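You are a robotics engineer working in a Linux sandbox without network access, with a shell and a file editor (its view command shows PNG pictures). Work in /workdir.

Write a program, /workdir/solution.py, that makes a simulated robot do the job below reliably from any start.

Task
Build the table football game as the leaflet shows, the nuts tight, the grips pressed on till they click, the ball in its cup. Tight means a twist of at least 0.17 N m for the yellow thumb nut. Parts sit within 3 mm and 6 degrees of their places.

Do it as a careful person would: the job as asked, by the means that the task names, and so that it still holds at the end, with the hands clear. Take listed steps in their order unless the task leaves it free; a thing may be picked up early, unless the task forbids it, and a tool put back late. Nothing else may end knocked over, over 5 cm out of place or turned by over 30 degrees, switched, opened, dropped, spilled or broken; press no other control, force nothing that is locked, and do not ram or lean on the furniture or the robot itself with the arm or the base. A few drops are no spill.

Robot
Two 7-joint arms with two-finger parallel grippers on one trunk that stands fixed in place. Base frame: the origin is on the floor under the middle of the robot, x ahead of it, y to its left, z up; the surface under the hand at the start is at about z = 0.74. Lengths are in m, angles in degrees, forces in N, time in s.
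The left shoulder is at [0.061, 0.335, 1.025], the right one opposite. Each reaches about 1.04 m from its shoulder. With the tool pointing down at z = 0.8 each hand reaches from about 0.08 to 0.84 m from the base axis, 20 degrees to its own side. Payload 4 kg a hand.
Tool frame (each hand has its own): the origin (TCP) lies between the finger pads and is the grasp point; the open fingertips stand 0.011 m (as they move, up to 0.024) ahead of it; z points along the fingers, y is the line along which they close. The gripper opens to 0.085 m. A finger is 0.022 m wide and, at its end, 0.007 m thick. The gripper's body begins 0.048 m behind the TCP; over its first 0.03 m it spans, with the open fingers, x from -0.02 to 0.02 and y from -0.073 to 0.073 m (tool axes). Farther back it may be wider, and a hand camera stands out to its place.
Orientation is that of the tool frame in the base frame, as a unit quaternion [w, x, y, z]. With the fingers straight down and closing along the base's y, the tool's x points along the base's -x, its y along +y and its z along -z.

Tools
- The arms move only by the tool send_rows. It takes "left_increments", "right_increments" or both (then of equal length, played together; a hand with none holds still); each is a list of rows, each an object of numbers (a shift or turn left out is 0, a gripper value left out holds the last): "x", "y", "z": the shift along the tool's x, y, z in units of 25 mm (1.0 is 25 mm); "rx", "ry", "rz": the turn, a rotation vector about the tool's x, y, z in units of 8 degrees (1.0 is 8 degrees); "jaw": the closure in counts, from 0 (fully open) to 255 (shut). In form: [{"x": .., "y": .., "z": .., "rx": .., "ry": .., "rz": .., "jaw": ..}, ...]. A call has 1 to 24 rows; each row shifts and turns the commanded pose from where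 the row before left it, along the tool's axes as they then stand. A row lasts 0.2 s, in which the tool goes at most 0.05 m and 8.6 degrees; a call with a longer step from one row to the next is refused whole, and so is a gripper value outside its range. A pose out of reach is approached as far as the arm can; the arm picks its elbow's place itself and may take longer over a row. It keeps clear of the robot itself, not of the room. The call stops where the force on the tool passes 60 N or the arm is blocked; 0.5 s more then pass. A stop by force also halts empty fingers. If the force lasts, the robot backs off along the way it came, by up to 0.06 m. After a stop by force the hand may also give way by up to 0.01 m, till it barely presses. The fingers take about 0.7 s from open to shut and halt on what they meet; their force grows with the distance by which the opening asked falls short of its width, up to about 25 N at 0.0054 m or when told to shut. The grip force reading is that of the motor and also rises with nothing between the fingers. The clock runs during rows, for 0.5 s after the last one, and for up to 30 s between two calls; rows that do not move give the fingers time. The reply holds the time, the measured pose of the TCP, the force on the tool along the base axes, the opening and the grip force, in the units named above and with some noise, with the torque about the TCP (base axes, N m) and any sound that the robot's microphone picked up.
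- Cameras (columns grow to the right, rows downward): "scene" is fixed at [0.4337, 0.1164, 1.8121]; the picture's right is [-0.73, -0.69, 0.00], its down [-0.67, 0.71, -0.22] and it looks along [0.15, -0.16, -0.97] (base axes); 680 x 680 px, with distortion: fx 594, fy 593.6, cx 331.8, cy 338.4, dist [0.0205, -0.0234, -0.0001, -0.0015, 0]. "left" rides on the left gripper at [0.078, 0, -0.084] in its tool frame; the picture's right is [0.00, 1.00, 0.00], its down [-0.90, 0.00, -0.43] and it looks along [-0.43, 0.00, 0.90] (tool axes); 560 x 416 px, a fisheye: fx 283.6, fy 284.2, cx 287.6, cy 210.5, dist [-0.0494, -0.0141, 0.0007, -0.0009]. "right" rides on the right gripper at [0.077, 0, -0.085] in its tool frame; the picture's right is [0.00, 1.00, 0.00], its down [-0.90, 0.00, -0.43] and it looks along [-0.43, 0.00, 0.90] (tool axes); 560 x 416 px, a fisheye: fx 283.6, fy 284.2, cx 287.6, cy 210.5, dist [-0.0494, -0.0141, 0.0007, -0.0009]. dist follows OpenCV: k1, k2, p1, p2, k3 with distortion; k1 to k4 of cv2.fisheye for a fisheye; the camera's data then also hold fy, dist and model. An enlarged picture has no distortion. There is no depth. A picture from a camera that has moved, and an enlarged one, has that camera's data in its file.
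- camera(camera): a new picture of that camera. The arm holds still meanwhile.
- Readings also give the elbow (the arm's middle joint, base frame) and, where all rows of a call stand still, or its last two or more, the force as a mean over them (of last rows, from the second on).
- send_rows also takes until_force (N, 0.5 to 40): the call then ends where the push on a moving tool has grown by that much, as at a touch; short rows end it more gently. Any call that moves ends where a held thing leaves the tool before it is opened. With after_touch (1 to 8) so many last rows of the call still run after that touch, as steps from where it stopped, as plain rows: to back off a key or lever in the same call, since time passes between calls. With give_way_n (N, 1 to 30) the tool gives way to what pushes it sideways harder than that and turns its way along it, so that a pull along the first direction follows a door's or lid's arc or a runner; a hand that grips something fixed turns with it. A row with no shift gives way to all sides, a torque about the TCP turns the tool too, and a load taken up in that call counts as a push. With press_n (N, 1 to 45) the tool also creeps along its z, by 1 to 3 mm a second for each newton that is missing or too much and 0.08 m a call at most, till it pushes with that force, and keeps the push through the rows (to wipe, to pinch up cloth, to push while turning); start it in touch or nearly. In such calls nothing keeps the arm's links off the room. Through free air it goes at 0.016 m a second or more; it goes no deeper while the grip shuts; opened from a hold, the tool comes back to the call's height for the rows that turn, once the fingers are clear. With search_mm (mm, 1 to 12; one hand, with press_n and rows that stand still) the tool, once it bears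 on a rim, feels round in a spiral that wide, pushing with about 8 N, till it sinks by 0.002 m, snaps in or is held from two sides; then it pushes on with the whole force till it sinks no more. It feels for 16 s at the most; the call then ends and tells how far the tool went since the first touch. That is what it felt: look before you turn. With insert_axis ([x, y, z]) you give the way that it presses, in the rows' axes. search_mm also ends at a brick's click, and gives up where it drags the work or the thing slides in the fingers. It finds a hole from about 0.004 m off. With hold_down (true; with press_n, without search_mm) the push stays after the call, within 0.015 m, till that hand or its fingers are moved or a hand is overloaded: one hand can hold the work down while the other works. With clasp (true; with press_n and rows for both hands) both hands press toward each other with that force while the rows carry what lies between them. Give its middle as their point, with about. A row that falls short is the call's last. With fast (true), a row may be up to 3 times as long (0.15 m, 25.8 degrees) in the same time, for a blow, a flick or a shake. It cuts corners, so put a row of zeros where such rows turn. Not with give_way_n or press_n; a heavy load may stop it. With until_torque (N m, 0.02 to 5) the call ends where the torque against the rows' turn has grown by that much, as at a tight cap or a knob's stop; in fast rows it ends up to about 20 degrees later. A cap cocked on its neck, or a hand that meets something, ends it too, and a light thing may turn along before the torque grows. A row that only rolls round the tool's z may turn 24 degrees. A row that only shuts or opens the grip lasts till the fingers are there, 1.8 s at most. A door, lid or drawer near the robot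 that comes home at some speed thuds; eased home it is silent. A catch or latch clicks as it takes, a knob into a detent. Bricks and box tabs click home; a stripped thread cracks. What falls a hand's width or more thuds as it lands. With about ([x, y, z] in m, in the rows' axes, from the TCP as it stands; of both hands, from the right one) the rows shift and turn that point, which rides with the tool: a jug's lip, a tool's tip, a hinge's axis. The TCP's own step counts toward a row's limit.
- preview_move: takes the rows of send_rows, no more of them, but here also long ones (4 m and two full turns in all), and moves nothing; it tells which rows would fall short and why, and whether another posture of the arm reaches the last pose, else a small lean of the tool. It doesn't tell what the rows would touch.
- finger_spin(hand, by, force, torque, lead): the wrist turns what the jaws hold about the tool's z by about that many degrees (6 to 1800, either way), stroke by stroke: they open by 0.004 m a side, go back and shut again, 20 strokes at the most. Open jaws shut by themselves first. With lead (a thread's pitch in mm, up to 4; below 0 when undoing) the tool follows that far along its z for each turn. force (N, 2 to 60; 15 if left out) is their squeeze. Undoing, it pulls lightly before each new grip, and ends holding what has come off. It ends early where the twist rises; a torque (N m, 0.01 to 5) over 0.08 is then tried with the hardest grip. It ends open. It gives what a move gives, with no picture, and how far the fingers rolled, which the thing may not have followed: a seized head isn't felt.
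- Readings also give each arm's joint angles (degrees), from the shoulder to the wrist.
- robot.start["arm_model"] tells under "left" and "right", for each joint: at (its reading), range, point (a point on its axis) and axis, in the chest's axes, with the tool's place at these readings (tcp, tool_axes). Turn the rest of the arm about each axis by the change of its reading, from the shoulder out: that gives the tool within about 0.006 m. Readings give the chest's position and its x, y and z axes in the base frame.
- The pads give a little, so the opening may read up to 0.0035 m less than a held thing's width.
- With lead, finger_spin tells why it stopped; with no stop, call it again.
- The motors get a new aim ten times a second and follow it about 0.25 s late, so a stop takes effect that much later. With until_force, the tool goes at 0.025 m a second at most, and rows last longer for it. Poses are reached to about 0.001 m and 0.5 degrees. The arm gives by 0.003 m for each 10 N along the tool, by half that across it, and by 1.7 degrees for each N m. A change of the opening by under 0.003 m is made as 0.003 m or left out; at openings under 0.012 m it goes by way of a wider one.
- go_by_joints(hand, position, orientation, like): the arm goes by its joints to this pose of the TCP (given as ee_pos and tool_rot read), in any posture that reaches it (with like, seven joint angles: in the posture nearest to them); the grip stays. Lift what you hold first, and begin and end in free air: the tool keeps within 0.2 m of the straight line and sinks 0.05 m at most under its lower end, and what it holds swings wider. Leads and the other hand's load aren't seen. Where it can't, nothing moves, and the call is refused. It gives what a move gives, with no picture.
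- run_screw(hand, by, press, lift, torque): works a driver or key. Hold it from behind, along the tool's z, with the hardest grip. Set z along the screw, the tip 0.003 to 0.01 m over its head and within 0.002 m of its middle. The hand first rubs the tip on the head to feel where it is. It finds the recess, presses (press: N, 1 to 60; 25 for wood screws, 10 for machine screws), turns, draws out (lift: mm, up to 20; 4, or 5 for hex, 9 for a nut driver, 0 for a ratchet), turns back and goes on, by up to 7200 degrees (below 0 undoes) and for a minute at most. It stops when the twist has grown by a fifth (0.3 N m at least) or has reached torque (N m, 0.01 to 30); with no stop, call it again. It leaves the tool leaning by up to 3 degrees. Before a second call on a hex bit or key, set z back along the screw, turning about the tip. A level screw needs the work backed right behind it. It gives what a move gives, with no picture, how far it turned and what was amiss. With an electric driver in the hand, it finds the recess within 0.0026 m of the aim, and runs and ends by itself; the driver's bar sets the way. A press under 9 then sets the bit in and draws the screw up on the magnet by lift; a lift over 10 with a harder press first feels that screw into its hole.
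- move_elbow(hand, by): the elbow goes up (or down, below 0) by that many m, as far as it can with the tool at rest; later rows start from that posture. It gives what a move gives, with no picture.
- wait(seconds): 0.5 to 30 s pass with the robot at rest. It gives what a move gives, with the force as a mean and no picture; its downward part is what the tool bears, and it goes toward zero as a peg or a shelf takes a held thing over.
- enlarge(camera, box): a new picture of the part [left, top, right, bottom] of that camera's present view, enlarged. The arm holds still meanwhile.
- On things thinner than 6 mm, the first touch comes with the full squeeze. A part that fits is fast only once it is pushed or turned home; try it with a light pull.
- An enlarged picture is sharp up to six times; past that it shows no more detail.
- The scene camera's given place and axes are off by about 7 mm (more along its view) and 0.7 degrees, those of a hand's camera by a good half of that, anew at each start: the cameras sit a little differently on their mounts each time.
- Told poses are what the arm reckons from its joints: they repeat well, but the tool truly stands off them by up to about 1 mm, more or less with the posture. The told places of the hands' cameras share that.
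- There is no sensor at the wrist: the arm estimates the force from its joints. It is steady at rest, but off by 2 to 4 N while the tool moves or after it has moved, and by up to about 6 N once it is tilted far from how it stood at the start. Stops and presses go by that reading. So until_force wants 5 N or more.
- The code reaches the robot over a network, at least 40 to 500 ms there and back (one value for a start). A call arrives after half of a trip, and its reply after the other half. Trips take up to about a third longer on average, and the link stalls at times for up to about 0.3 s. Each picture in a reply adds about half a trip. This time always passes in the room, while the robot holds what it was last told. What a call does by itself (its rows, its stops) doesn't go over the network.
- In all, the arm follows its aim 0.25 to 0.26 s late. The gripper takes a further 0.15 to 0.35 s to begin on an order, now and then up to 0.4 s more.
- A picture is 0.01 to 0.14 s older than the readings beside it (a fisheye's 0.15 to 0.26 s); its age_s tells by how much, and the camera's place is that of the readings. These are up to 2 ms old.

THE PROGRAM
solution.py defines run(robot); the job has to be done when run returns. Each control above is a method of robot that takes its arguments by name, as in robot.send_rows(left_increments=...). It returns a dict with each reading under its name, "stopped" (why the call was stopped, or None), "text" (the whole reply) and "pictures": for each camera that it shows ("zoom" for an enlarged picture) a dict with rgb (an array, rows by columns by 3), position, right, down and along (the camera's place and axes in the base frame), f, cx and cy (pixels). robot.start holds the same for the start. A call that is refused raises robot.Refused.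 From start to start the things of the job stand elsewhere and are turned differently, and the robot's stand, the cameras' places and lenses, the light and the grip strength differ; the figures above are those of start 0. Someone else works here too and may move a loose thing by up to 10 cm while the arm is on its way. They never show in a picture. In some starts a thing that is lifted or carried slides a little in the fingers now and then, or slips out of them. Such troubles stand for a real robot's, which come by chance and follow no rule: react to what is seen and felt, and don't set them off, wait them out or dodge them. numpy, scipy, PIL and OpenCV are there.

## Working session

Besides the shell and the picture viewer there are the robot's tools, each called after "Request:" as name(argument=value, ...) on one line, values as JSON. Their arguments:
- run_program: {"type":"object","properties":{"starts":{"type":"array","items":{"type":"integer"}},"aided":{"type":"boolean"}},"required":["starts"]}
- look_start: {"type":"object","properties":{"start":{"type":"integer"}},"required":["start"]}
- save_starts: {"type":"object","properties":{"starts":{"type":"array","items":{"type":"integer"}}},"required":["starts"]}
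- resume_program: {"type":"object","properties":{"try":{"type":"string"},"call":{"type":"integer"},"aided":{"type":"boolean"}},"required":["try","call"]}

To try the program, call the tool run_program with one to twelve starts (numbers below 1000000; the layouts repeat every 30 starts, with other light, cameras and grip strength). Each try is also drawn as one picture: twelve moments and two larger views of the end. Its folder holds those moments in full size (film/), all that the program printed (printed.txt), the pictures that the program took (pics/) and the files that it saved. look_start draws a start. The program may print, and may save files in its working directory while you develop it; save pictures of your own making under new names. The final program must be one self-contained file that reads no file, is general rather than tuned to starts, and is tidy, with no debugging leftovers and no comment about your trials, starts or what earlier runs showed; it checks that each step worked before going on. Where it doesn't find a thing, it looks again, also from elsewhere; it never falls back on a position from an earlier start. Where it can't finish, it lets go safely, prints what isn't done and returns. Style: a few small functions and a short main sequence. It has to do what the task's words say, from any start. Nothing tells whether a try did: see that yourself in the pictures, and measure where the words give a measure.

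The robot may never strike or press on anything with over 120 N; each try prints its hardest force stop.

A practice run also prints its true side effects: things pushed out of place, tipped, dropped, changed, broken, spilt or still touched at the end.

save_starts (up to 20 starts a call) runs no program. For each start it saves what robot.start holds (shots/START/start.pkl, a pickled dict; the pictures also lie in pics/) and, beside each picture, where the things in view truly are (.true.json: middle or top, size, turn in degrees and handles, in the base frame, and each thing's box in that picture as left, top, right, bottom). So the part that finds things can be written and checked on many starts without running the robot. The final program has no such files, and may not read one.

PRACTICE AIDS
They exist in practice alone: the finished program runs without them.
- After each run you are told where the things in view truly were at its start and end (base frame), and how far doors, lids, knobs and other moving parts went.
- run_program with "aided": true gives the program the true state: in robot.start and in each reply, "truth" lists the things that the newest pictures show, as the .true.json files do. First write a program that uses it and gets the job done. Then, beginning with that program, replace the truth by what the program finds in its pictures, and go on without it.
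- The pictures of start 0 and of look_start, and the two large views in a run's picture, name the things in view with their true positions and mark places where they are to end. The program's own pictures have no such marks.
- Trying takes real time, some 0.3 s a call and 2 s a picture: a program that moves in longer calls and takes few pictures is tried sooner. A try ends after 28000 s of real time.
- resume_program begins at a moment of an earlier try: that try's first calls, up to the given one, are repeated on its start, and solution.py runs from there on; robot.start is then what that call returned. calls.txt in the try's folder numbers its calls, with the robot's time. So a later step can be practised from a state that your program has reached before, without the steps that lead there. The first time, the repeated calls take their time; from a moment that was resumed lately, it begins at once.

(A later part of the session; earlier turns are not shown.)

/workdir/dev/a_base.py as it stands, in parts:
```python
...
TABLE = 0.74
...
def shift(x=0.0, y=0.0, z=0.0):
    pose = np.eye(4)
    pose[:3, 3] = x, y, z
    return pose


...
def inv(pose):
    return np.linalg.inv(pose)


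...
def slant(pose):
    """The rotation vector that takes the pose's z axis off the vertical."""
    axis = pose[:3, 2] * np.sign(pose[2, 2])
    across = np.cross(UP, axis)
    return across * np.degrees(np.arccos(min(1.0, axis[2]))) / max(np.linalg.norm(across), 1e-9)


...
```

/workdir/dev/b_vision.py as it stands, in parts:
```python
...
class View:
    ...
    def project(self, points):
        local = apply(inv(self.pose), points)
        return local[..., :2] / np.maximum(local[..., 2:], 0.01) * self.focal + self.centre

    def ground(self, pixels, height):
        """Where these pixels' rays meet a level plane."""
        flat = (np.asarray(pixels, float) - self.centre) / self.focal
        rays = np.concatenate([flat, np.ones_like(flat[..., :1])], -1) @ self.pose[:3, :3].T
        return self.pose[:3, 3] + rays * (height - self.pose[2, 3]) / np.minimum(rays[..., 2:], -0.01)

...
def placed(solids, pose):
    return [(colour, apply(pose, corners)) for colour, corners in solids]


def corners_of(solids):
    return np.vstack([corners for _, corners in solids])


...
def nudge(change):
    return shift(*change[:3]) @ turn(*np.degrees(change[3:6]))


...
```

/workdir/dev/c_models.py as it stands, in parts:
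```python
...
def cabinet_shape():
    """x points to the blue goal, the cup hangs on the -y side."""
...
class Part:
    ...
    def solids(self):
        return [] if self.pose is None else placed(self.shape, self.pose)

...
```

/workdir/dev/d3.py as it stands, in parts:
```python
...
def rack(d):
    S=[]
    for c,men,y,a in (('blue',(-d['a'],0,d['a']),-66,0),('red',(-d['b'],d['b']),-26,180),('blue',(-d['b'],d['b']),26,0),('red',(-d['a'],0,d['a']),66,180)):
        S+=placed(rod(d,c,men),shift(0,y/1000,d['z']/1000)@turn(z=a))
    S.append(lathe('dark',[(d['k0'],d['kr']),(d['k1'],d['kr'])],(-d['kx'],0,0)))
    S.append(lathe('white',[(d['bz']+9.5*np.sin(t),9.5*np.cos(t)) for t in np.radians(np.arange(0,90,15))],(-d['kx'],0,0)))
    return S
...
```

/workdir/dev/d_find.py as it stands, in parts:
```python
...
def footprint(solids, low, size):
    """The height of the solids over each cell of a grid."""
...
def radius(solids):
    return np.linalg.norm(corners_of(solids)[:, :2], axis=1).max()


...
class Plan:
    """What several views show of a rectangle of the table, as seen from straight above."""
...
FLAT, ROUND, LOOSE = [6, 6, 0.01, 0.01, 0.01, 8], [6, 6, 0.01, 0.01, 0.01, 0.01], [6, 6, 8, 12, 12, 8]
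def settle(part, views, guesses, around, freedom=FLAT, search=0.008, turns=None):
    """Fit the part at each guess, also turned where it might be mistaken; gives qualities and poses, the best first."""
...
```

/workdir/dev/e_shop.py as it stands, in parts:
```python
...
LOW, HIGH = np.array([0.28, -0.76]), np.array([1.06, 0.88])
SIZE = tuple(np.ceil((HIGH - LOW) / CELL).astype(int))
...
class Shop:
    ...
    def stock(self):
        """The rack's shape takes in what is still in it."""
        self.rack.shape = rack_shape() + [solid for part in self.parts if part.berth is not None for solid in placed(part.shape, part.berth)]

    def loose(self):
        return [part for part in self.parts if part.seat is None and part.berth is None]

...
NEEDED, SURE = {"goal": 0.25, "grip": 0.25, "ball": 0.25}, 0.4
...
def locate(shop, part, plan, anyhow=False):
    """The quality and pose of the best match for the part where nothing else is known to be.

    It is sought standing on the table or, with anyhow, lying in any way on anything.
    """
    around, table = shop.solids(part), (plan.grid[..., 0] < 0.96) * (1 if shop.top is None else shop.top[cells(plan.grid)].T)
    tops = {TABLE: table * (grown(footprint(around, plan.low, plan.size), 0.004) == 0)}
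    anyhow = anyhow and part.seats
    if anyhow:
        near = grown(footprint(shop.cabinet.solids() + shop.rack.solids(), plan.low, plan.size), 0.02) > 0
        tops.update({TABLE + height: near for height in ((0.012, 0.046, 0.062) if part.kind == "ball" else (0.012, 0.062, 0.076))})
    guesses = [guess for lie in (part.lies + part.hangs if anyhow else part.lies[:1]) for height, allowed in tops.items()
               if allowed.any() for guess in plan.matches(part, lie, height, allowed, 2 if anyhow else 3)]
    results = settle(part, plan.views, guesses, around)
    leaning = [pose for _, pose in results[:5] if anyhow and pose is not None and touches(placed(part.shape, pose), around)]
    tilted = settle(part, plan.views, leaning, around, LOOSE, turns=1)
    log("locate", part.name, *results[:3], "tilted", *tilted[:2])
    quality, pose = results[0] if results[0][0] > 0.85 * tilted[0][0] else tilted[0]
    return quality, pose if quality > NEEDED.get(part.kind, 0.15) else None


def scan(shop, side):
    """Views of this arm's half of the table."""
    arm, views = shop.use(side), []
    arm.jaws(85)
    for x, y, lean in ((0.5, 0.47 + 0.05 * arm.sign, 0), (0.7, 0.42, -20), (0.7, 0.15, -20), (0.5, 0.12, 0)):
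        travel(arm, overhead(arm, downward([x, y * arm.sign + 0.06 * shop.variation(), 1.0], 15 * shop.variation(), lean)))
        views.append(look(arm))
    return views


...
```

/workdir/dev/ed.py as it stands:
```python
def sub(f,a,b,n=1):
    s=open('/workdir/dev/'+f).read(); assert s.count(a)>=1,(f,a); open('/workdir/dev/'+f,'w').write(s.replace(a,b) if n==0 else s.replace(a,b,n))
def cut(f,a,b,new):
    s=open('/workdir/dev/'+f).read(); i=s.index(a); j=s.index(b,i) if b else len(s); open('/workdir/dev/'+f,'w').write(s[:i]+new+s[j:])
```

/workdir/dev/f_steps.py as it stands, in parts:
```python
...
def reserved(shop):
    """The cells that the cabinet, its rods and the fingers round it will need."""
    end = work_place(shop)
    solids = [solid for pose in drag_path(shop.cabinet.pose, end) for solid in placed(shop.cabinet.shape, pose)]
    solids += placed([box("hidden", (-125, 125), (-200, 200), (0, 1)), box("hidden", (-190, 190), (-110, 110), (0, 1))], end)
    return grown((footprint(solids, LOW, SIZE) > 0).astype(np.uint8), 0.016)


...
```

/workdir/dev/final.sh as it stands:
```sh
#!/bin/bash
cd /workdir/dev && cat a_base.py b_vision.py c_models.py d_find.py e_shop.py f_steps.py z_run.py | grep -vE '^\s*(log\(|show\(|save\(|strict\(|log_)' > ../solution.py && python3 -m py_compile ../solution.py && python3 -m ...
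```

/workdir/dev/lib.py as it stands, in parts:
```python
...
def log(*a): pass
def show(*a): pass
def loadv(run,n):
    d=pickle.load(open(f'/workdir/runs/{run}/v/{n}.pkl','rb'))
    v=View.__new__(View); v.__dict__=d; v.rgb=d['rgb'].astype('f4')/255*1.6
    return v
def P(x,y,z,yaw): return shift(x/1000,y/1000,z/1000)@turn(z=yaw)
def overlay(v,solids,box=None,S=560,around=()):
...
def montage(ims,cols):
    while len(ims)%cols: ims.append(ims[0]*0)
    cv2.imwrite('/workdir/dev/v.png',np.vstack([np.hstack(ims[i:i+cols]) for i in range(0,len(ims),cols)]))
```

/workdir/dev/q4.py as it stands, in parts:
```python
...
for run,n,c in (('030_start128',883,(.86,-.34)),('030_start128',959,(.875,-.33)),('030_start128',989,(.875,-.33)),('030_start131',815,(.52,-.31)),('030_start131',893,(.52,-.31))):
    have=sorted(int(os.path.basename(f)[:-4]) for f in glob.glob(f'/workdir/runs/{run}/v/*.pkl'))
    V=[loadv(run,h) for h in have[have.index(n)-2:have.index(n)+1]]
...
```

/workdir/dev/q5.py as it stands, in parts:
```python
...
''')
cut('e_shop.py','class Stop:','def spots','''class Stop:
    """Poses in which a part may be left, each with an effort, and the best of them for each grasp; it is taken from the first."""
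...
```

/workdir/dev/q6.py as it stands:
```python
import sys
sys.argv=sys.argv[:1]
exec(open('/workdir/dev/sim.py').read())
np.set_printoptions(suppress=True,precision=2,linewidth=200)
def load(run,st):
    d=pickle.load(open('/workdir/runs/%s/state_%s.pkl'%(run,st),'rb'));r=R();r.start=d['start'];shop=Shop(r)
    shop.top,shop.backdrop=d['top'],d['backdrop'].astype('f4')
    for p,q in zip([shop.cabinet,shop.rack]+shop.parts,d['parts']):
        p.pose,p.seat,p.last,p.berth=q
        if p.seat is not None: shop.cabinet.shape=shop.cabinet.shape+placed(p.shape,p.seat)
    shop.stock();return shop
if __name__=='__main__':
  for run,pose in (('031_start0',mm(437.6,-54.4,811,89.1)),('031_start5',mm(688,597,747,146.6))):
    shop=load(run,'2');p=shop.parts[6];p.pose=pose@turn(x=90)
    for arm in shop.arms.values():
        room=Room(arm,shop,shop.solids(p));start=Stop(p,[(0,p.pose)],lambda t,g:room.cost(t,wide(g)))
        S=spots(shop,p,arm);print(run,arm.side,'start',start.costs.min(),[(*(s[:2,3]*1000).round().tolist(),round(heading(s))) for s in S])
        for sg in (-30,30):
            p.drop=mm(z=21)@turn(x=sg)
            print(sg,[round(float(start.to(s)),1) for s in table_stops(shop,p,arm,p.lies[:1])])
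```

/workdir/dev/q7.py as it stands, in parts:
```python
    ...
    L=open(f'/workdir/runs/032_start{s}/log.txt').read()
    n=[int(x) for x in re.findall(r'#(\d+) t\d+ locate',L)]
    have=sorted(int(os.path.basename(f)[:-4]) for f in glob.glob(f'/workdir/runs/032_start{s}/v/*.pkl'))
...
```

View /workdir/dev/v.png

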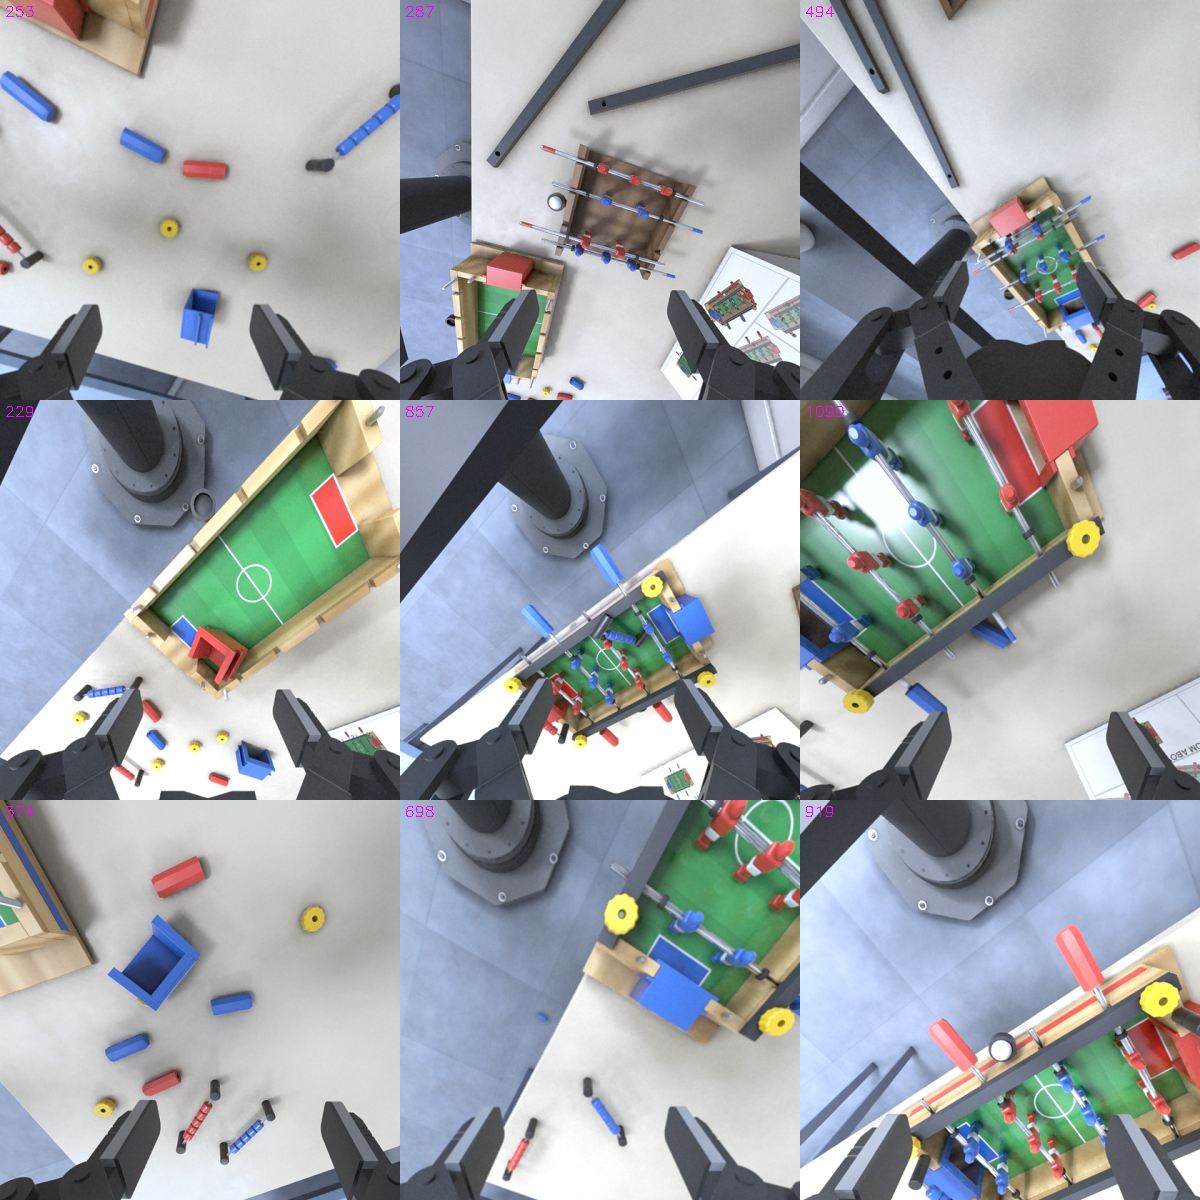

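```bash
cd /workdir/runs; f(){ awk -v a=$2 -v b=$3 '{n=substr($1,2)+0} n>=a&&n<=b' 032_start$1/log.txt | grep -vE "review|SOUND|STATE" | cut -c1-${4:-230}; }; echo 149; f 149 100 181; echo 147; f 147 195 300; echo 136; f 136 665 1031 170 | grep -vE "pressed|slid [rl]"
```

```text
149
#100 t297 route top rail left 0.1125 14 [527.8 11.5 766.3 y-105.8] [450.0 276.0 766.3 y-90.0] True
#104 t313 inspect top rail 0.4845 0 [542.9 69.1 746.0 y74.2] (0.001214,0.04605)
#109 t326 STOPPED stopped in row 1 (left hand): the force on the tool passed its limit at 60 N (the readings are from after the stop); the commanded pose is now the measured one
#109 t326 grasp top rail 0.0059 14
#109 t326 TROUBLE the fingers missed the top rail
#139 t396 locate top rail (0.495,[502.5 26.7 746.0 y80.2]) (0.2799,[501.5 27.1 747.0 y80.3 s90.0]) (0.1449,[668.4 8.8 759.0 y92.1 s90.0]) tilted (0.1457,[668.4 8.8 759.0 y92.1 s90.0]) (0.1355,[668.3 38.8 758.0 y92.1])
#139 t396 route top rail left 0.1338 14 [441.1 32.6 766.3 y-89.8] [450.0 396.0 766.3 y-90.0] True
#144 t421 inspect top rail 0.2685 0 [440.0 -28.6 746.0 y90.4] (0.001751,0.1549)
#146 t425 inspect top rail 0.427 0 [440.1 -28.1 746.0 y90.4] (0.001363,0.1922)
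#149 t434 grasp top rail 0.0139 14
#151 t436 hold top rail 0.8689 0.9253 0.9325 [ 0.  -0.2  0. ] [ 0.   -0.19  0.87] 0.2018  [0. 0. 0.]
#153 t446 set down l [450.4 396.1 766.3 y-89.8 s0.2] off [0.3 0.1 1. ] F [ 0.1 -1.8  2. ] T [0.4, -0.14, -0.07] o 0.0139 33 J [-19  39 -13 116  18  27  83] None stops so far: 1, the hardest at 60 N
#155 t450 route top rail left 0.2521 14 [492.3 -32.4 766.3 y-99.8] [706.0 479.5 766.3 y15.0] True
#158 t460 inspect top rail 0.5175 0 [501.8 26.9 746.0 y80.3] (0.0007391,0.1718)
#161 t468 grasp top rail 0.0121 14
#163 t472 route top rail left 9.231 12 [511.9 86.0 767.2 y-99.7] [586.3 462.6 776.3 y15.0 s60.0] True
#166 t480 inspect top rail 0.3204 0 [501.4 27.0 747.0 y-99.5 s90.0] (0.0004324,0.1811)
#168 t483 inspect top rail 0.435 0 [501.5 27.4 747.0 y-99.4 s90.0] (0.0005558,0.226)
#171 t492 grasp top rail 0.0121 12
#173 t494 hold top rail 0.9663 0.9671 0.9712 [ 0.   -0.03  0.  ] [ 0.   -0.02  1.18] 0.6706  [ 0.  -0.1  0. ]
#176 t507 set down l [586.2 461.6 771.6 y15.0 s59.9] off [-0.1 -0.4 -0.2] F [-1.3 -1.1 -0.2] T [-0.21, -0.62, -0.02] o 0.0121 32.4 J [-48  72 -16  68 -38  75  46] None stops so far: 1, the hardest at 60 N
#178 t510 STOPPED stopped in row 4 (left hand): the force on the tool passed its limit at 60 N (the readings are from after the stop); the commanded pose is now the measured one
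#180 t513 STOPPED stopped in row 2 (left hand): the force on the tool passed its limit at 60 N (the readings are from after the stop); the commanded pose is now the measured one
#180 t513 SHORT l [574.1 500.3 811.3 y14.7 s60.9] off [0. 0. 0.] F [-0.8 -2.  -0.1] T [-0.1, -0.43, 0.16] o 0.0853 0.1 J [-51  70 -16  64 -37  83  44] stopped in row 2 (left hand): the force on the tool passed its limit at 60 N (t
#180 t513 TROUBLE the left hand doesn't get there
147
#195 t504 set down l [425.3 87.9 767.3 y-92.4 s0.1] off [0. 0. 0.] F [ 0.3 -2.4  1.4] T [0.54, 0.01, 0.01] o 0.012 32 J [ 22  42 -16 107  20  34  41] stopped in row 3 (left hand): the force on the tool changed by as much as was as
#226 t561 locate top rail (0.3287,[429.5 147.7 746.0 y87.6]) (0.2938,[428.7 147.7 747.0 y87.6 s90.0]) (0.1225,[436.2 308.4 746.0 y87.6]) tilted (0.08506,[633.4 77.4 763.3 y88.3 s3.0]) (0,None)
#226 t561 locate top rail (0.2817,[430.2 147.7 747.0 y87.7 s90.0]) (0.2758,[429.4 148.4 746.0 y87.5]) (0.1057,[410.4 -213.6 747.0 y90.1 s90.0]) tilted (0.06168,[760.5 73.8 748.8 y87.6 s2.8]) (0,None)
#235 t612 locate top rail (0.3127,[429.6 148.0 746.0 y87.7]) (0.2954,[428.7 147.7 747.0 y87.6 s90.0]) (0.1224,[436.3 308.2 746.0 y87.6]) tilted (0.1037,[632.7 44.8 761.9 y87.2 s1.0]) (0,None)
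#235 t612 route top rail left 0.09414 14 [431.9 207.6 766.3 y-92.4] [627.6 549.6 766.3 y45.0] True
#240 t636 inspect top rail 0.5307 0 [429.2 149.1 746.0 y-92.3] (0.001487,0.04057)
#243 t643 grasp top rail 0.012 14
#245 t646 route top rail left 9.412 12 [431.6 209.1 767.3 y-92.3] [630.7 538.6 776.3 y30.0 s60.0] True
#248 t653 inspect top rail 0.2699 0 [429.0 147.6 747.0 y87.3 s90.0] (0.0015,0.3653)
#250 t655 inspect top rail 0.4273 0 [428.8 147.5 747.0 y87.4 s90.0] (0.001622,0.3136)
#253 t664 grasp top rail 0.012 12
#255 t665 hold top rail 0.9415 0.9776 0.9994 [-0.   -0.21  0.  ] [-0.   -0.24  3.02] 1.62  [-0.35  0.09  0.  ]
#258 t677 set down l [630.9 538.1 771.5 y30.0 s60.3] off [ 0.1  0.  -0.3] F [ 2.5 -1.2  0.7] T [0.64, 0.31, -0.09] o 0.012 31.6 J [-50  73 -10  63 -50  74  43] None stops so far: 1
#262 t682 STOPPED stopped in row 4 (left hand): the force on the tool passed its limit at 60 N (the readings are from after the stop); the commanded pose is now the measured one
#262 t682 SHORT l [604.6 581.4 876.5 y30.0 s60.1] off [0. 0. 0.] F [ 4.3 -0.7 -0.1] T [0.42, 0.17, -0.25] o 0.0848 0.1 J [-54  64  -9  61 -48  84  36] stopped in row 4 (left hand): the force on the tool passed its limit at 60 N (t
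#262 t682 TROUBLE the left hand doesn't get there
#296 t743 locate top rail (0.537,[695.1 547.3 746.0 y29.6]) (0.5093,[695.4 546.5 747.0 y29.6 s90.0]) (0.11,[834.2 625.4 747.0 y29.6 s90.0]) tilted (0.03098,[597.8 466.2 825.7 y27.9 s77.7]) (0,None)
#296 t743 drag 0.1552 right [65.0 -86.0 62.3 y-180.0] [688.4 61.0 740.0 y-92.5] [510.0 -58.0 740.0 y-90.0]
136
#665 t2012 TESTDROP blue grip [514.2 -327.7 875.7 y-8.3 s46.3]
#667 t2015 TROUBLE the blue grip slipped out of the fingers
#698 t2070 locate blue grip (0.1442,[569.5 -219.3 811.2 y95.1]) (0.09482,[573.8 -219.6 811.2 y-92.9]) (0.007544,[519.4 -224.2 827.0 y1.8 s90.0]) tilted (0.3262,[573.2 -21
#698 t2070 locate blue grip (0.06761,[550.5 -178.6 761.2 y-179.3]) (0.06412,[551.0 -178.6 761.2 y0.3]) (0.05597,[575.0 -228.2 777.0 y179.8 s90.0]) tilted (0.1132,[582.9 -
#698 t2070 TROUBLE no way is found to move the blue grip
#731 t2146 locate blue grip (0.2657,[560.7 -178.4 761.2 y1.0]) (0.2626,[560.3 -178.4 761.2 y-179.2]) (0.03681,[534.5 -227.4 765.0 y-179.0 s90.0]) tilted (0.4007,[690.6 -1
#731 t2146 route blue grip right 10.8 18.5 [687.2 -150.6 815.9 y1.2 s5.0] [710.1 -258.0 767.4 y91.1] False
#734 t2158 inspect blue grip 0.7123 0.5519 [690.8 -152.5 797.6 y1.5 s5.0] (0.0006367,179.7)
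#734 t2158 route blue grip right 4.338 18.5 [689.5 -154.0 815.1 y0.9 s17.5] [687.3 -20.9 816.1 y0.9 s15.0] True
#737 t2162 inspect blue grip 0.7539 0.549 [691.3 -152.5 797.6 y1.3 s5.0] (0.0004774,0.2695)
#740 t2169 grasp blue grip 0.0194 18.5
#742 t2171 hold blue grip 0.4859 0.5538 0.7455 [-0.44 -0.12  0.  ] [-4.35 -0.05  1.04] 10.68  [ 0.02 -0.05 -0.  ]
#742 t2171 TROUBLE the blue grip has slid in the fingers
#746 t2180 set down r [697.5 -156.0 835.5 y0.1 s7.8] off [0. 0. 0.] F [-0.6  1.  -6.7] T [0.07, -0.23, -0.08] o 0.0186 24.7 J [  1  57 -30  61  26  60 -29] stopped in row
#775 t2229 locate cabinet (0.339,[582.1 -54.7 740.0 y-90.9]) (0,None) tilted (0,None)
#775 t2229 locate cabinet (0.2566,[582.0 -54.4 740.0 y-90.9]) (0,None) tilted (0,None)
#784 t2272 locate cabinet (0.3116,[581.9 -54.6 740.0 y-90.9]) (0,None) tilted (0,None)
#793 t2300 locate blue grip (0.2373,[590.2 -179.3 761.2 y178.3]) (0.215,[590.4 -179.4 761.2 y-1.1]) (0.1489,[704.5 -153.5 811.2 y179.9]) tilted (0.8091,[700.6 -155.2 799.
#793 t2300 drag 1.669 right [65.0 -86.0 62.3 y-180.0] [582.1 -54.7 740.0 y-90.9] [544.0 -58.0 740.0 y-90.0]
#798 t2313 cabinet 0.7799 [582.7 -54.1 740.0 y-90.9] [-0.61  0.66  0.  ] 0.03481
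#813 t2345 locate cabinet (0.2824,[550.4 -60.7 740.0 y-91.7]) (0,None) tilted (0,None)
#826 t2387 calibrate left 0.6095 [549.5 -59.3 740.0 y-91.7] [-1.7 4.5 -9.3 y0.1 s0.5]
#837 t2411 calibrate right 0.6285 [550.7 -60.9 740.0 y-91.9] [-0.1 1.6 2.4 y0.2 s0.3]
#837 t2411 TROUBLE no way is found to move the blue grip
#872 t2470 locate blue grip (0.4679,[571.7 -224.4 825.2 y179.9]) (0.4219,[572.8 -224.2 825.2 y-1.0]) (0.418,[567.5 -227.5 811.2 y0.6]) tilted (0.4855,[571.0 -225.1 821.7 
#872 t2470 route blue grip right 3.233 18.5 [572.4 -224.4 842.8 y-0.1 s15.0] [688.6 -32.2 816.1 y178.3 s15.0] True
#875 t2480 inspect blue grip 0 0 None None
#877 t2482 inspect blue grip 0.228 0.02678 [568.6 -227.7 825.2 y-1.0] (0.004576,179.1)
#879 t2484 inspect blue grip 0.05621 0.04493 [566.7 -225.2 825.2 y-173.8] (0.005015,6.362)
#879 t2484 TROUBLE the blue grip isn't where it was
#908 t2532 locate blue grip (0.298,[546.5 -182.9 761.2 y178.7]) (0.2428,[644.3 -154.1 765.0 y14.3 s90.0]) (0.2428,[644.3 -154.1 765.0 y14.3 s90.0]) tilted (0.8231,[668.4 
#908 t2532 route blue grip right 9.527 18.5 [672.3 -163.7 816.4 y-1.4 s2.3] [726.0 -264.1 767.4 y-1.4] False
#913 t2547 inspect blue grip 0.6893 0.5572 [668.0 -163.3 798.3 y-1.5 s2.3] (0.0006097,0.1225)
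#918 t2557 grasp blue grip 0.0186 18.5
#920 t2559 hold blue grip 0.1573 0.4133 0.9994 [-2.97 -0.07 -0.  ] [-5.24 -0.   -0.73] 15.53  [ 0.02 -0.05 -0.  ]
#920 t2559 TROUBLE the blue grip has slid in the fingers
#924 t2569 set down r [679.8 -165.0 815.9 y-1.5 s15.8] off [0. 0. 0.] F [ 1.  -0.7 -1.2] T [-0.08, -0.07, 0.02] o 0.0186 24.7 J [  9  75 -18  20  10 100 -17] stopped in r
#956 t2623 locate cabinet (0.2851,[555.8 -59.7 740.0 y-93.3]) (0,None) tilted (0,None)
#956 t2623 locate cabinet (0.2335,[555.8 -59.4 740.0 y-93.2]) (0,None) tilted (0,None)
#964 t2657 locate cabinet (0.2729,[555.7 -59.7 740.0 y-93.2]) (0,None) tilted (0,None)
#974 t2684 locate blue grip (0.2785,[559.7 -184.7 761.2 y-2.4]) (0.2661,[559.1 -184.3 761.2 y176.5]) (0.1722,[561.8 -162.7 777.0 y-165.0 s90.0]) tilted (0.749,[669.3 -164
#974 t2684 route blue grip right 10.76 18.5 [665.4 -163.5 816.9 y-2.8 s3.0] [710.2 -250.0 767.4 y-92.8] False
#977 t2696 inspect blue grip 0.7201 0.575 [670.3 -164.9 798.7 y-2.8 s3.0] (0.0009818,180)
#977 t2696 route blue grip right 9.563 18.5 [674.2 -166.0 816.9 y-2.8 s3.0] [726.0 -262.2 767.4 y-2.8] False
#980 t2700 inspect blue grip 0.6927 0.5944 [670.4 -164.9 798.7 y-2.8 s3.0] (8.798e-05,0.01914)
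#983 t2707 grasp blue grip 0.0182 18.5
#985 t2709 hold blue grip 0.1366 0.4032 0.9996 [-2.66 -0.11 -0.  ] [-5.4   0.01  0.02] 15.7  [ 0.02 -0.05 -0.  ]
#985 t2709 TROUBLE the blue grip has slid in the fingers
#989 t2717 set down r [681.2 -167.0 849.0 y-3.4 s16.1] off [0. 0. 0.] F [ 1.4 -2.3 -4.1] T [0.04, -0.14, 0.03] o 0.0182 24.6 J [ 10  74 -10  15   2 105 -17] stopped in ro
#1021 t2773 locate blue grip (0.231,[571.5 -195.0 777.0 y14.4 s90.0]) (0.231,[571.5 -195.0 777.0 y14.4 s90.0]) (0.2226,[572.4 -193.6 777.0 y-166.3 s90.0]) tilted (0.2123,
#1021 t2773 locate blue grip (0.4802,[506.6 -222.8 777.0 y-165.7 s90.0]) (0.4802,[506.6 -222.8 777.0 y-165.7 s90.0]) (0.4743,[507.0 -223.9 777.0 y-164.0 s90.0]) tilted (0
#1031 t2815 locate blue grip (0.4107,[508.6 -221.7 777.0 y0.0 s90.0]) (0.4107,[508.6 -221.7 777.0 y0.0 s90.0]) (0.2738,[508.7 -223.5 777.0 y179.3 s90.0]) tilted (0.5086,[
#1031 t2815 TROUBLE no way is found to move the blue grip
```

```bash
cd /workdir/runs; sed -n '104,110p;176,180p' 032_start149/calls.txt | cut -c1-260; ls 032_start149 032_start149/film | head -50 | tr '\n' ' '; cd ../dev; python3 - <<'E'
import cv2,glob
a=[cv2.resize(cv2.imread(glob.glob(f'/workdir/shots/{s}/pics/*scene.png')[0]),(600,600)) for s in (27,29)]
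import numpy as np
cv2.imwrite('v.png',np.hstack(a))
E
```

```text
104 313.8 s enlarge
105 315.8 s send_rows
106 320.3 s send_rows
107 322.1 s send_rows
108 323.9 s send_rows
109 325.5 s send_rows
110 327.1 s send_rows
176 506.6 s send_rows
177 508.1 s send_rows
178 509.6 s send_rows
179 511.6 s send_rows
180 512.9 s send_rows
032_start149: calls.txt drift.txt f film film.png log.txt pics printed.txt solution.py state_0.pkl state_survey.pkl v  032_start149/film: 00_0s.png 01_47s.png 02_97s.png 03_176s.png 04_306s.png 05_432s.png 06_669s.png 07_923s.png 08_1137s.png 09_1337s.png 10_1659s.png 11_1934s.png 
```

View /workdir/dev/v.png

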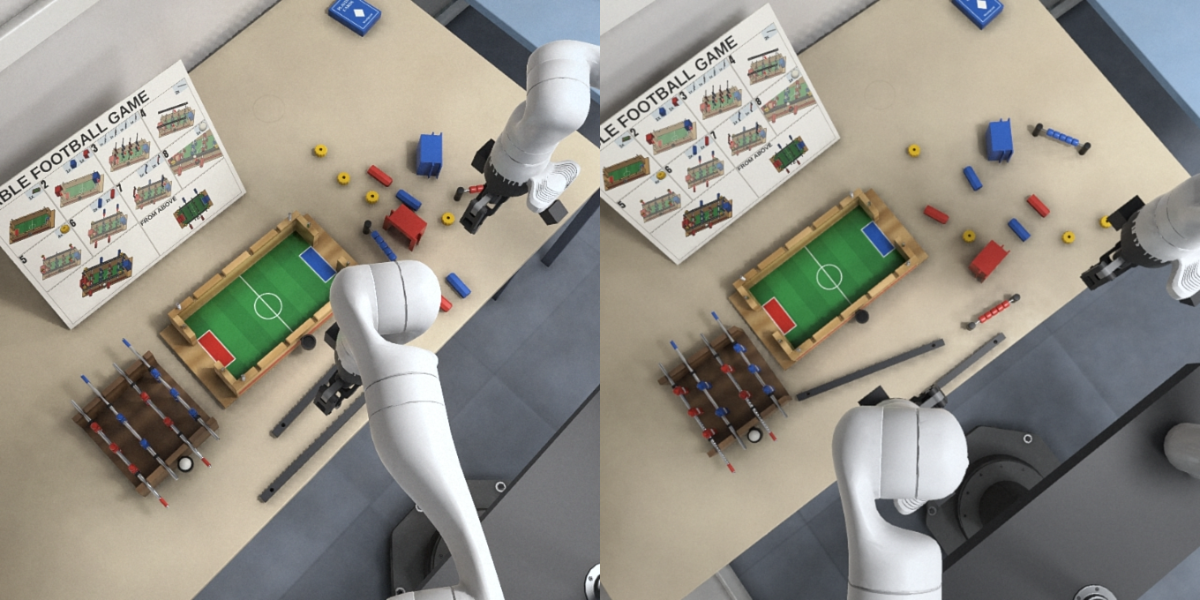

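```bash
cd /workdir/dev; python3 - <<'E'
import cv2,numpy as np
a=cv2.imread('/workdir/runs/032_start149/film.png');print(a.shape)
b=cv2.imread('/workdir/runs/032_start149/film/06_669s.png');print(b.shape)
c=cv2.imread('/workdir/runs/032_start147/film/05_690s.png')
import glob
c=cv2.imread(sorted(glob.glob('/workdir/runs/032_start147/film/*'))[4])
cv2.imwrite('v.png',np.hstack([cv2.resize(x,(700,int(700*x.shape[0]/x.shape[1]))) for x in (b,c)]))
E
```

```text
(1000, 1280, 3)
(400, 640, 3)[ WARN:0@0.064] global loadsave.cpp:275 findDecoder imread_('/workdir/runs/032_start147/film/05_690s.png'): can't open/read file: check file path/integrity
```

View /workdir/dev/v.png

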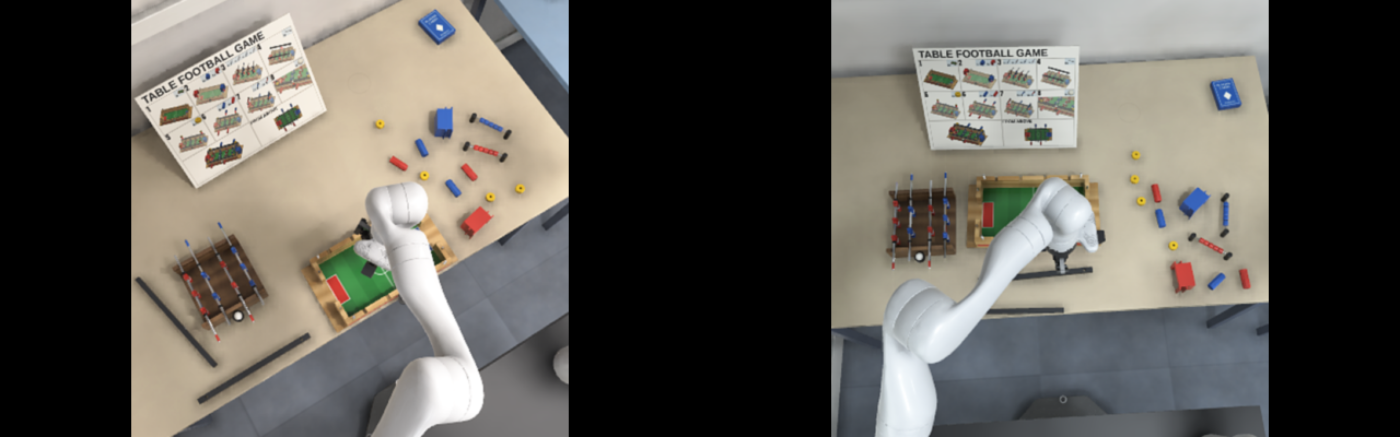

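```bash
cd /workdir/dev; ls ../runs/032_start149/v | sort -n | head -18 | tr '\n' ' '; python3 - <<'E'
import cv2,numpy as np,glob
exec(open('/workdir/dev/lib.py').read())
ims=[]
for s in (149,147,140):
    have=sorted(int(os.path.basename(f)[:-4]) for f in glob.glob(f'/workdir/runs/032_start{s}/v/*.pkl'))
    for n in have[8:10]:
        v=loadv(f'032_start{s}',n);im=np.clip(v.rgb*190,0,255).astype('u1')[:,:,::-1].copy()
        for y in (.7,.8,.9):
            p=v.project(np.array([[.4,y,.74],[.9,y,.74]]));cv2.line(im,tuple(p[0].astype(int)),tuple(p[1].astype(int)),(0,0,255),1)
        ims.append(cv2.resize(im,(420,420)))
montage(ims,3)
E
```

```text
7.pkl 9.pkl 11.pkl 13.pkl 15.pkl 19.pkl 21.pkl 23.pkl 31.pkl 33.pkl 35.pkl 37.pkl 39.pkl 43.pkl 45.pkl 47.pkl 53.pkl 59.pkl 
```

View /workdir/dev/v.png

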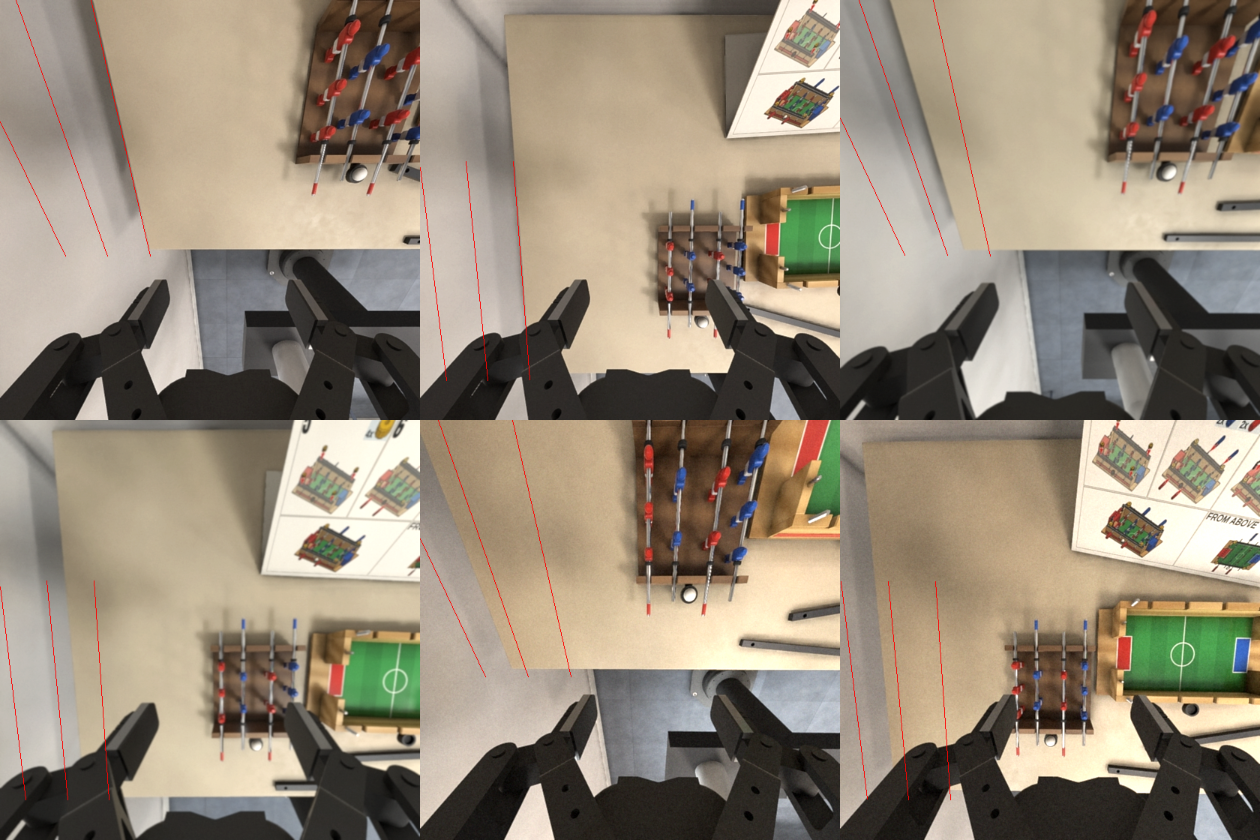

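```bash
cd /workdir/runs; for d in 029_start* 030_start*; do t=$(grep -h TROUBLE $d/log.txt | sed 's/.*TROUBLE the //; s/ out of the fingers//; s/ in the fingers//' | cut -c1-28 | head -4 | tr '\n' ';'); [ -n "$t" ] && echo $d $t; done; cd 032_start137; for s in 137 142 149 144 147; do echo == $s; tac ../032_start$s/log.txt | sed '/TESTDROP/q' | tac | grep -E "locate|inspect|slide|route" | head -5 | cut -c1-250; done
```

```text
029_start100 thumb nut slipped;
029_start102 red grip doesn't click;red grip doesn't click;
029_start103 thumb nut has slid;
029_start109 #62 t148 TROUBLE something i;red goal slipped;red goal slipped;
029_start115 fingers missed the thumb nut;
029_start117 top rail slipped;
029_start118 #111 t271 TROUBLE no way dow;
029_start64 thumb nut slipped;red goal slipped;
029_start66 fingers missed the top rail;top rail slipped;top rail slipped;thumb nut has slid;
030_start120 thumb nut slipped;
030_start121 fingers missed the blue goal;
030_start125 fingers missed the thumb nut;blue goal slipped;
030_start127 fingers missed the thumb nut;blue goal has slid;
030_start128 thumb nut slipped;blue score bar has slid;#889 t2372 TROUBLE no way do;#928 t2448 TROUBLE no way do;
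030_start131 red goal slipped;blue score bar slipped;#820 t2255 TROUBLE no way do;#861 t2335 TROUBLE no way do;
030_start134 blue goal slipped;
== 137
#253 t660 locate blue goal (0.2786,[787.5 -499.6 777.0 y18.3 s90.0]) (0.263,[771.1 -450.3 777.0 y18.3 s90.0]) (0.2266,[790.4 -499.1 777.0 y-160.0 s90.0]) tilted (0,None)
#253 t660 locate blue goal (0.3021,[763.2 -480.5 761.0 y-171.0 s90.0]) (0.2919,[783.7 -494.3 777.0 y175.2 s90.0]) (0.2901,[759.8 -482.9 761.0 y2.5 s90.0]) tilted (0,None)
#261 t710 locate blue goal (0.2407,[772.3 -449.5 777.0 y17.9 s90.0]) (0.2389,[788.3 -499.0 777.0 y17.9 s90.0]) (0.2241,[788.7 -498.9 777.0 y-161.7 s90.0]) tilted (0,None)
#261 t710 route blue goal right 9.865 42 [771.5 -451.4 806.1 y108.3 s60.0] [696.9 -508.0 790.8 y63.3 s30.0] False
#264 t723 inspect blue goal 0.02812 0.02309 [791.2 -468.4 777.0 y76.0 s90.0] (0.03148,57.65)
== 142
#229 t503 locate red goal (0.2038,[566.2 -182.1 789.0 y-152.2 s90.0]) (0.1938,[541.8 -136.1 789.0 y-151.8 s90.0]) (0.1878,[568.0 -181.2 789.0 y27.1 s90.0]) tilted (0.3199,[557.6 -185.2 783.8 y114.2 s88.3]) (0.2512,[566.0 -180.7 786.5 y29.1 s87.5])
#229 t503 locate red goal (0.1585,[535.5 -138.2 773.0 y115.9 s90.0]) (0.155,[567.2 -181.0 789.0 y22.4 s90.0]) (0.1376,[570.3 -179.4 789.0 y-154.0 s90.0]) tilted (0.2046,[559.4 -184.6 784.2 y-52.9 s85.6]) (0.1784,[534.8 -138.4 774.4 y-56.6 s89.7])
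#229 t503 route red goal right 11.79 74 [538.0 -146.2 798.6 y115.2 s43.3] [636.5 -293.6 784.0 y-66.2 s45.0] False
#234 t540 inspect red goal 0.03032 0.02615 [533.4 -138.3 783.8 y-66.9 s88.3] (0.05272,178.9)
#236 t543 inspect red goal 0.0281 0.02584 [532.4 -139.0 783.8 y-65.7 s88.3] (0.05255,179.8)
== 149
#374 t980 locate blue goal (0.3834,[660.9 -237.6 761.0 y119.0 s90.0]) (0.2661,[652.9 -242.0 761.0 y-61.2 s90.0]) (0.2136,[694.4 -257.7 777.0 y116.2 s90.0]) tilted (0,None)
#374 t980 locate blue goal (0.4476,[659.7 -239.9 761.0 y120.3 s90.0]) (0.3218,[686.8 -285.5 761.0 y121.2 s90.0]) (0.1831,[686.7 -285.6 761.0 y-57.9 s90.0]) tilted (0,None)
#382 t1030 locate blue goal (0.4092,[658.5 -238.8 761.0 y118.6 s90.0]) (0.2548,[683.7 -284.6 761.0 y119.1 s90.0]) (0.2215,[670.0 -268.1 740.0 y-60.0]) tilted (0,None)
#392 t1071 locate thumb nut (0.5389,[634.3 -294.2 751.9 y-145.5 s90.0]) (0.5029,[642.4 -288.2 740.0 y30.1]) (0.5029,[642.4 -288.2 740.0 y-149.9]) tilted (0.6493,[642.2 -287.8 741.9 y28.4 s3.5]) (0.6493,[642.2 -287.8 741.9 y-151.6 s3.5])
#400 t1093 locate red grip (0.7812,[723.1 -191.9 749.2 y-175.1]) (0.7508,[723.4 -191.8 749.2 y5.2]) (0.07337,[738.2 -187.8 765.0 y-165.8 s90.0]) tilted (0,None)
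== 144
#857 t2513 locate blue score bar (0.1081,[471.5 -4.6 752.0 y25.4]) (0.07721,[478.5 1.6 837.0 y-153.0]) (0.05591,[491.6 -22.4 808.8 y-154.1 s90.0]) tilted (0.3308,[458.8 -6.3 769.3 y21.4 s35.4]) (0.1097,[458.9 17.8 771.0 y18.7 s77.0])
#857 t2513 locate blue score bar (0.08492,[480.6 -34.8 808.8 y-173.7 s90.0]) (0.06695,[487.5 20.6 816.0 y34.1]) (0.06426,[486.3 16.2 802.0 y34.0]) tilted (0.1164,[480.8 -31.1 804.8 y-175.3 s80.3]) (0.08999,[486.5 17.8 811.5 y32.4 s1.5])
#890 t2603 locate blue score bar (0.04391,[496.2 6.6 752.0 y-155.7]) (0.0388,[506.0 45.9 758.8 y179.7 s90.0]) (0.03623,[509.3 63.1 787.0 y-13.6]) tilted (0.1303,[505.5 48.2 745.6 y171.8 s83.9]) (0.04987,[495.9 6.8 751.4 y-155.4 s0.3])
#890 t2603 locate blue score bar (0.1412,[470.2 -3.2 752.0 y-158.7]) (0.1104,[478.4 -0.1 837.0 y23.3]) (0.09239,[458.9 20.5 758.8 y23.1 s90.0]) tilted (0.1527,[470.0 -5.3 756.2 y-156.5 s4.4]) (0.1183,[476.1 -0.6 839.5 y23.0 s5.1])
#919 t2685 locate blue score bar (0.117,[471.0 -5.5 752.0 y25.7]) (0.04523,[455.2 14.6 758.8 y26.5 s90.0]) (0.03539,[468.4 -9.0 787.0 y-153.4]) tilted (0.2105,[460.8 -7.9 765.1 y23.0 s28.0]) (0.1113,[470.8 -5.7 801.3 y-153.4 s1.1])
== 147
#1090 t3115 locate blue grip (0.8533,[634.9 -52.6 749.2 y-155.0]) (0.8391,[635.8 -52.2 749.2 y24.7]) (0.1961,[638.1 -48.1 761.2 y19.5]) tilted (0,None)
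#1090 t3115 slide blue grip [ 54.09 -14.49   0.  ] inf left [625.7 -54.8 782.5 y-15.0]
```

```bash
cd /workdir/dev; cat > bench.py <<'E'
import sys,time,glob,re
A=sys.argv[1:];sys.argv=sys.argv[:1]
exec(open('/workdir/dev/q6.py').read().split("if __name__=='__main__':\n  for run,pose")[0])
import os
L=open('/workdir/dev/lib.py').read();exec(L[L.index('def loadv'):])
CASES=[('032_start137','0',1,253,(787,-472,775)),('032_start137','0',1,261,(787,-472,775)),('032_start142','survey',0,229,(549,-161,789)),('032_start149','0',1,374,(670,-262,768)),
 ('032_start144','16',17,857,(471,7,791)),('032_start147','14',15,1090,(635,-53,750)),('032_start139','1',2,287,(651,215,791)),('032_start140','4',5,494,(526,63,795)),
 ('031_start0','2',6,285,(438,-56,811)),('032_start136','14',15,698,None),('032_start136','14',15,731,None),('032_start146','15',16,None,None),('032_start143','17',18,919,(402,-55,795))]
def case(k):
    run,st,i,n,truth=CASES[k];shop=load(run,st);p=shop.parts[i];p.pose=p.berth=None;shop.stock()
    T=open(f'/workdir/runs/{run}/log.txt').read()
    if n is None: n=int(re.findall(r'#(\d+) t\d+ locate',T.split('TESTDROP')[-1])[0])
    if st=='survey':
        c=re.findall(r'#(\d+) t\d+ (?:cabinet|calibrate \w+) \S+ \[(\S+) (\S+) 740.0 y(\S+)\]',T);c=[x for x in c if int(x[0])<n][-1];shop.cabinet.pose=P(float(c[1]),float(c[2]),740,float(c[3]))
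        for q in shop.loose():
            if q.pose is not None and (reserved(shop)*footprint(q.solids(),LOW,SIZE)).any(): q.pose=None
    have=sorted(int(os.path.basename(f)[:-4]) for f in glob.glob(f'/workdir/runs/{run}/v/*.pkl'))
    V=[loadv(run,h) for h in have[have.index(n)-2:have.index(n)+1]]
    W=[loadv(run,h) for h in have[have.index(n)-10:have.index(n)-2]]
    point=np.array(truth[:2])/1000+[.02,-.02] if truth else V[1].ground(V[1].centre,TABLE)[:2]
    return shop,p,V,W,point,truth
def middle(p,pose):
    c=corners_of(placed(p.shape,pose));return ((c.min(0)+c.max(0))*500).round()
if __name__=='__main__':
    ims=[]
    for k in (map(int,A) if A else range(len(CASES))):
        shop,p,V,W,point,truth=case(k);reach=.11+radius(p.shape);t=time.time()
        q,pose=locate(shop,p,Plan(V,point-reach,point+reach,shop.solids()),anyhow=True)
        print(k,p.name,'%.2f'%q,pose is not None and middle(p,pose),truth,pose is not None and 's%.0f'%np.linalg.norm(slant(pose)),'%.0fs'%(time.time()-t),flush=True)
        if pose is not None: ims.append(overlay(V[1],placed(p.shape,pose),S=300))
    montage(ims,4)
E
python3 bench.py
```

```text
0 blue goal 0.28 [ 779. -475.  777.] (787, -472, 775) s90 4s
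1 blue goal 0.24 False (787, -472, 775) False 5sTraceback (most recent call last):
  File "/workdir/dev/bench.py", line 27, in <module>
    shop,p,V,W,point,truth=case(k);reach=.11+radius(p.shape);t=time.time()
                           ~~~~^^^
  File "/workdir/dev/bench.py", line 10, in case
    run,st,i,n,truth=CASES[k];shop=load(run,st);p=shop.parts[i];p.pose=p.berth=None;shop.stock()
                                   ~~~~^^^^^^^^
  File "<string>", line 6, in load
FileNotFoundError: [Errno 2] No such file or directory: '/workdir/runs/032_start142/state_survey.pkl'
```

```bash
cd /workdir/dev; python3 - <<'E'
from ed import *
sub('bench.py',"shop=load(run,st);p=shop","shop=load(*(('032_start139','0') if st=='survey' else (run,st)));p=shop")
sub('bench.py',"            if q.pose is not None and (reserved(shop)*footprint(q.solids(),LOW,SIZE)).any(): q.pose=None","            q.pose=None\n        shop.cabinet.shape=cabinet_shape();shop.rack.pose=None")
cut('e_shop.py','    results = settle(part, plan.views, guesses, around)','def scan','''    results = settle(part, plan.views, guesses, around)
    tilted = rummage(part, plan.views, results, around) if anyhow else [(0.0, None)]
    log("locate", part.name, *results[:3], "tilted", *tilted[:2])
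    quality, pose = results[0] if results[0][0] > 0.85 * tilted[0][0] else tilted[0]
    return quality, pose if quality > NEEDED.get(part.kind, 0.15) else None


''')
open('d_find.py','a').write('''

def rummage(part, views, results, around):
    """Improve on these fits with the part free to lean, again and again from near the best so far."""
    dice, lever = np.random.default_rng(0), min(0.4, 0.012 / radius(part.shape))
    results = settle(part, views, [pose for _, pose in results[:10] if pose is not None], around, LOOSE, turns=1)
    for _ in range(6):
        centre = shift(*corners_of(part.shape).mean(0))
        guesses = [pose @ centre @ nudge(dice.normal(0, [0.004] * 3 + [0.4, lever, lever])) @ inv(centre)
                   for _, pose in results[:3] * 2 if pose is not None]
        results = sorted(results + settle(part, views, guesses, around, LOOSE, turns=1), key=lambda result: -result[0])
    return results
''')
E
python3 bench.py
```

```text
0 blue goal 0.84 [ 787. -472.  778.] (787, -472, 775) s90 9s
1 blue goal 0.87 [ 787. -472.  779.] (787, -472, 775) s90 9s
2 red goal 0.77 [ 548. -162.  792.] (549, -161, 789) s89 11s
3 blue goal 0.91 [ 673. -261.  769.] (670, -262, 768) s89 12s
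4 blue score bar 0.38 [472.  -8. 785.] (471, 7, 791) s45 10s
5 blue grip 0.86 [635. -52. 749.] (635, -53, 750) s0 9s
6 red defence rod 0.48 [651. 214. 791.] (651, 215, 791) s1 39s
7 blue defence rod 0.40 [524.  61. 797.] (526, 63, 795) s8 40s
8 top rail 0.24 [438. -55. 809.] (438, -56, 811) s90 12s
9 blue grip 0.42 [ 559. -224.  794.] None s18 8s
10 blue grip 0.65 [ 539. -213.  763.] None s47 9s
11 red score bar 0.04 False None False 10s
12 small ball 0.21 False (402, -55, 795) False 5s
```

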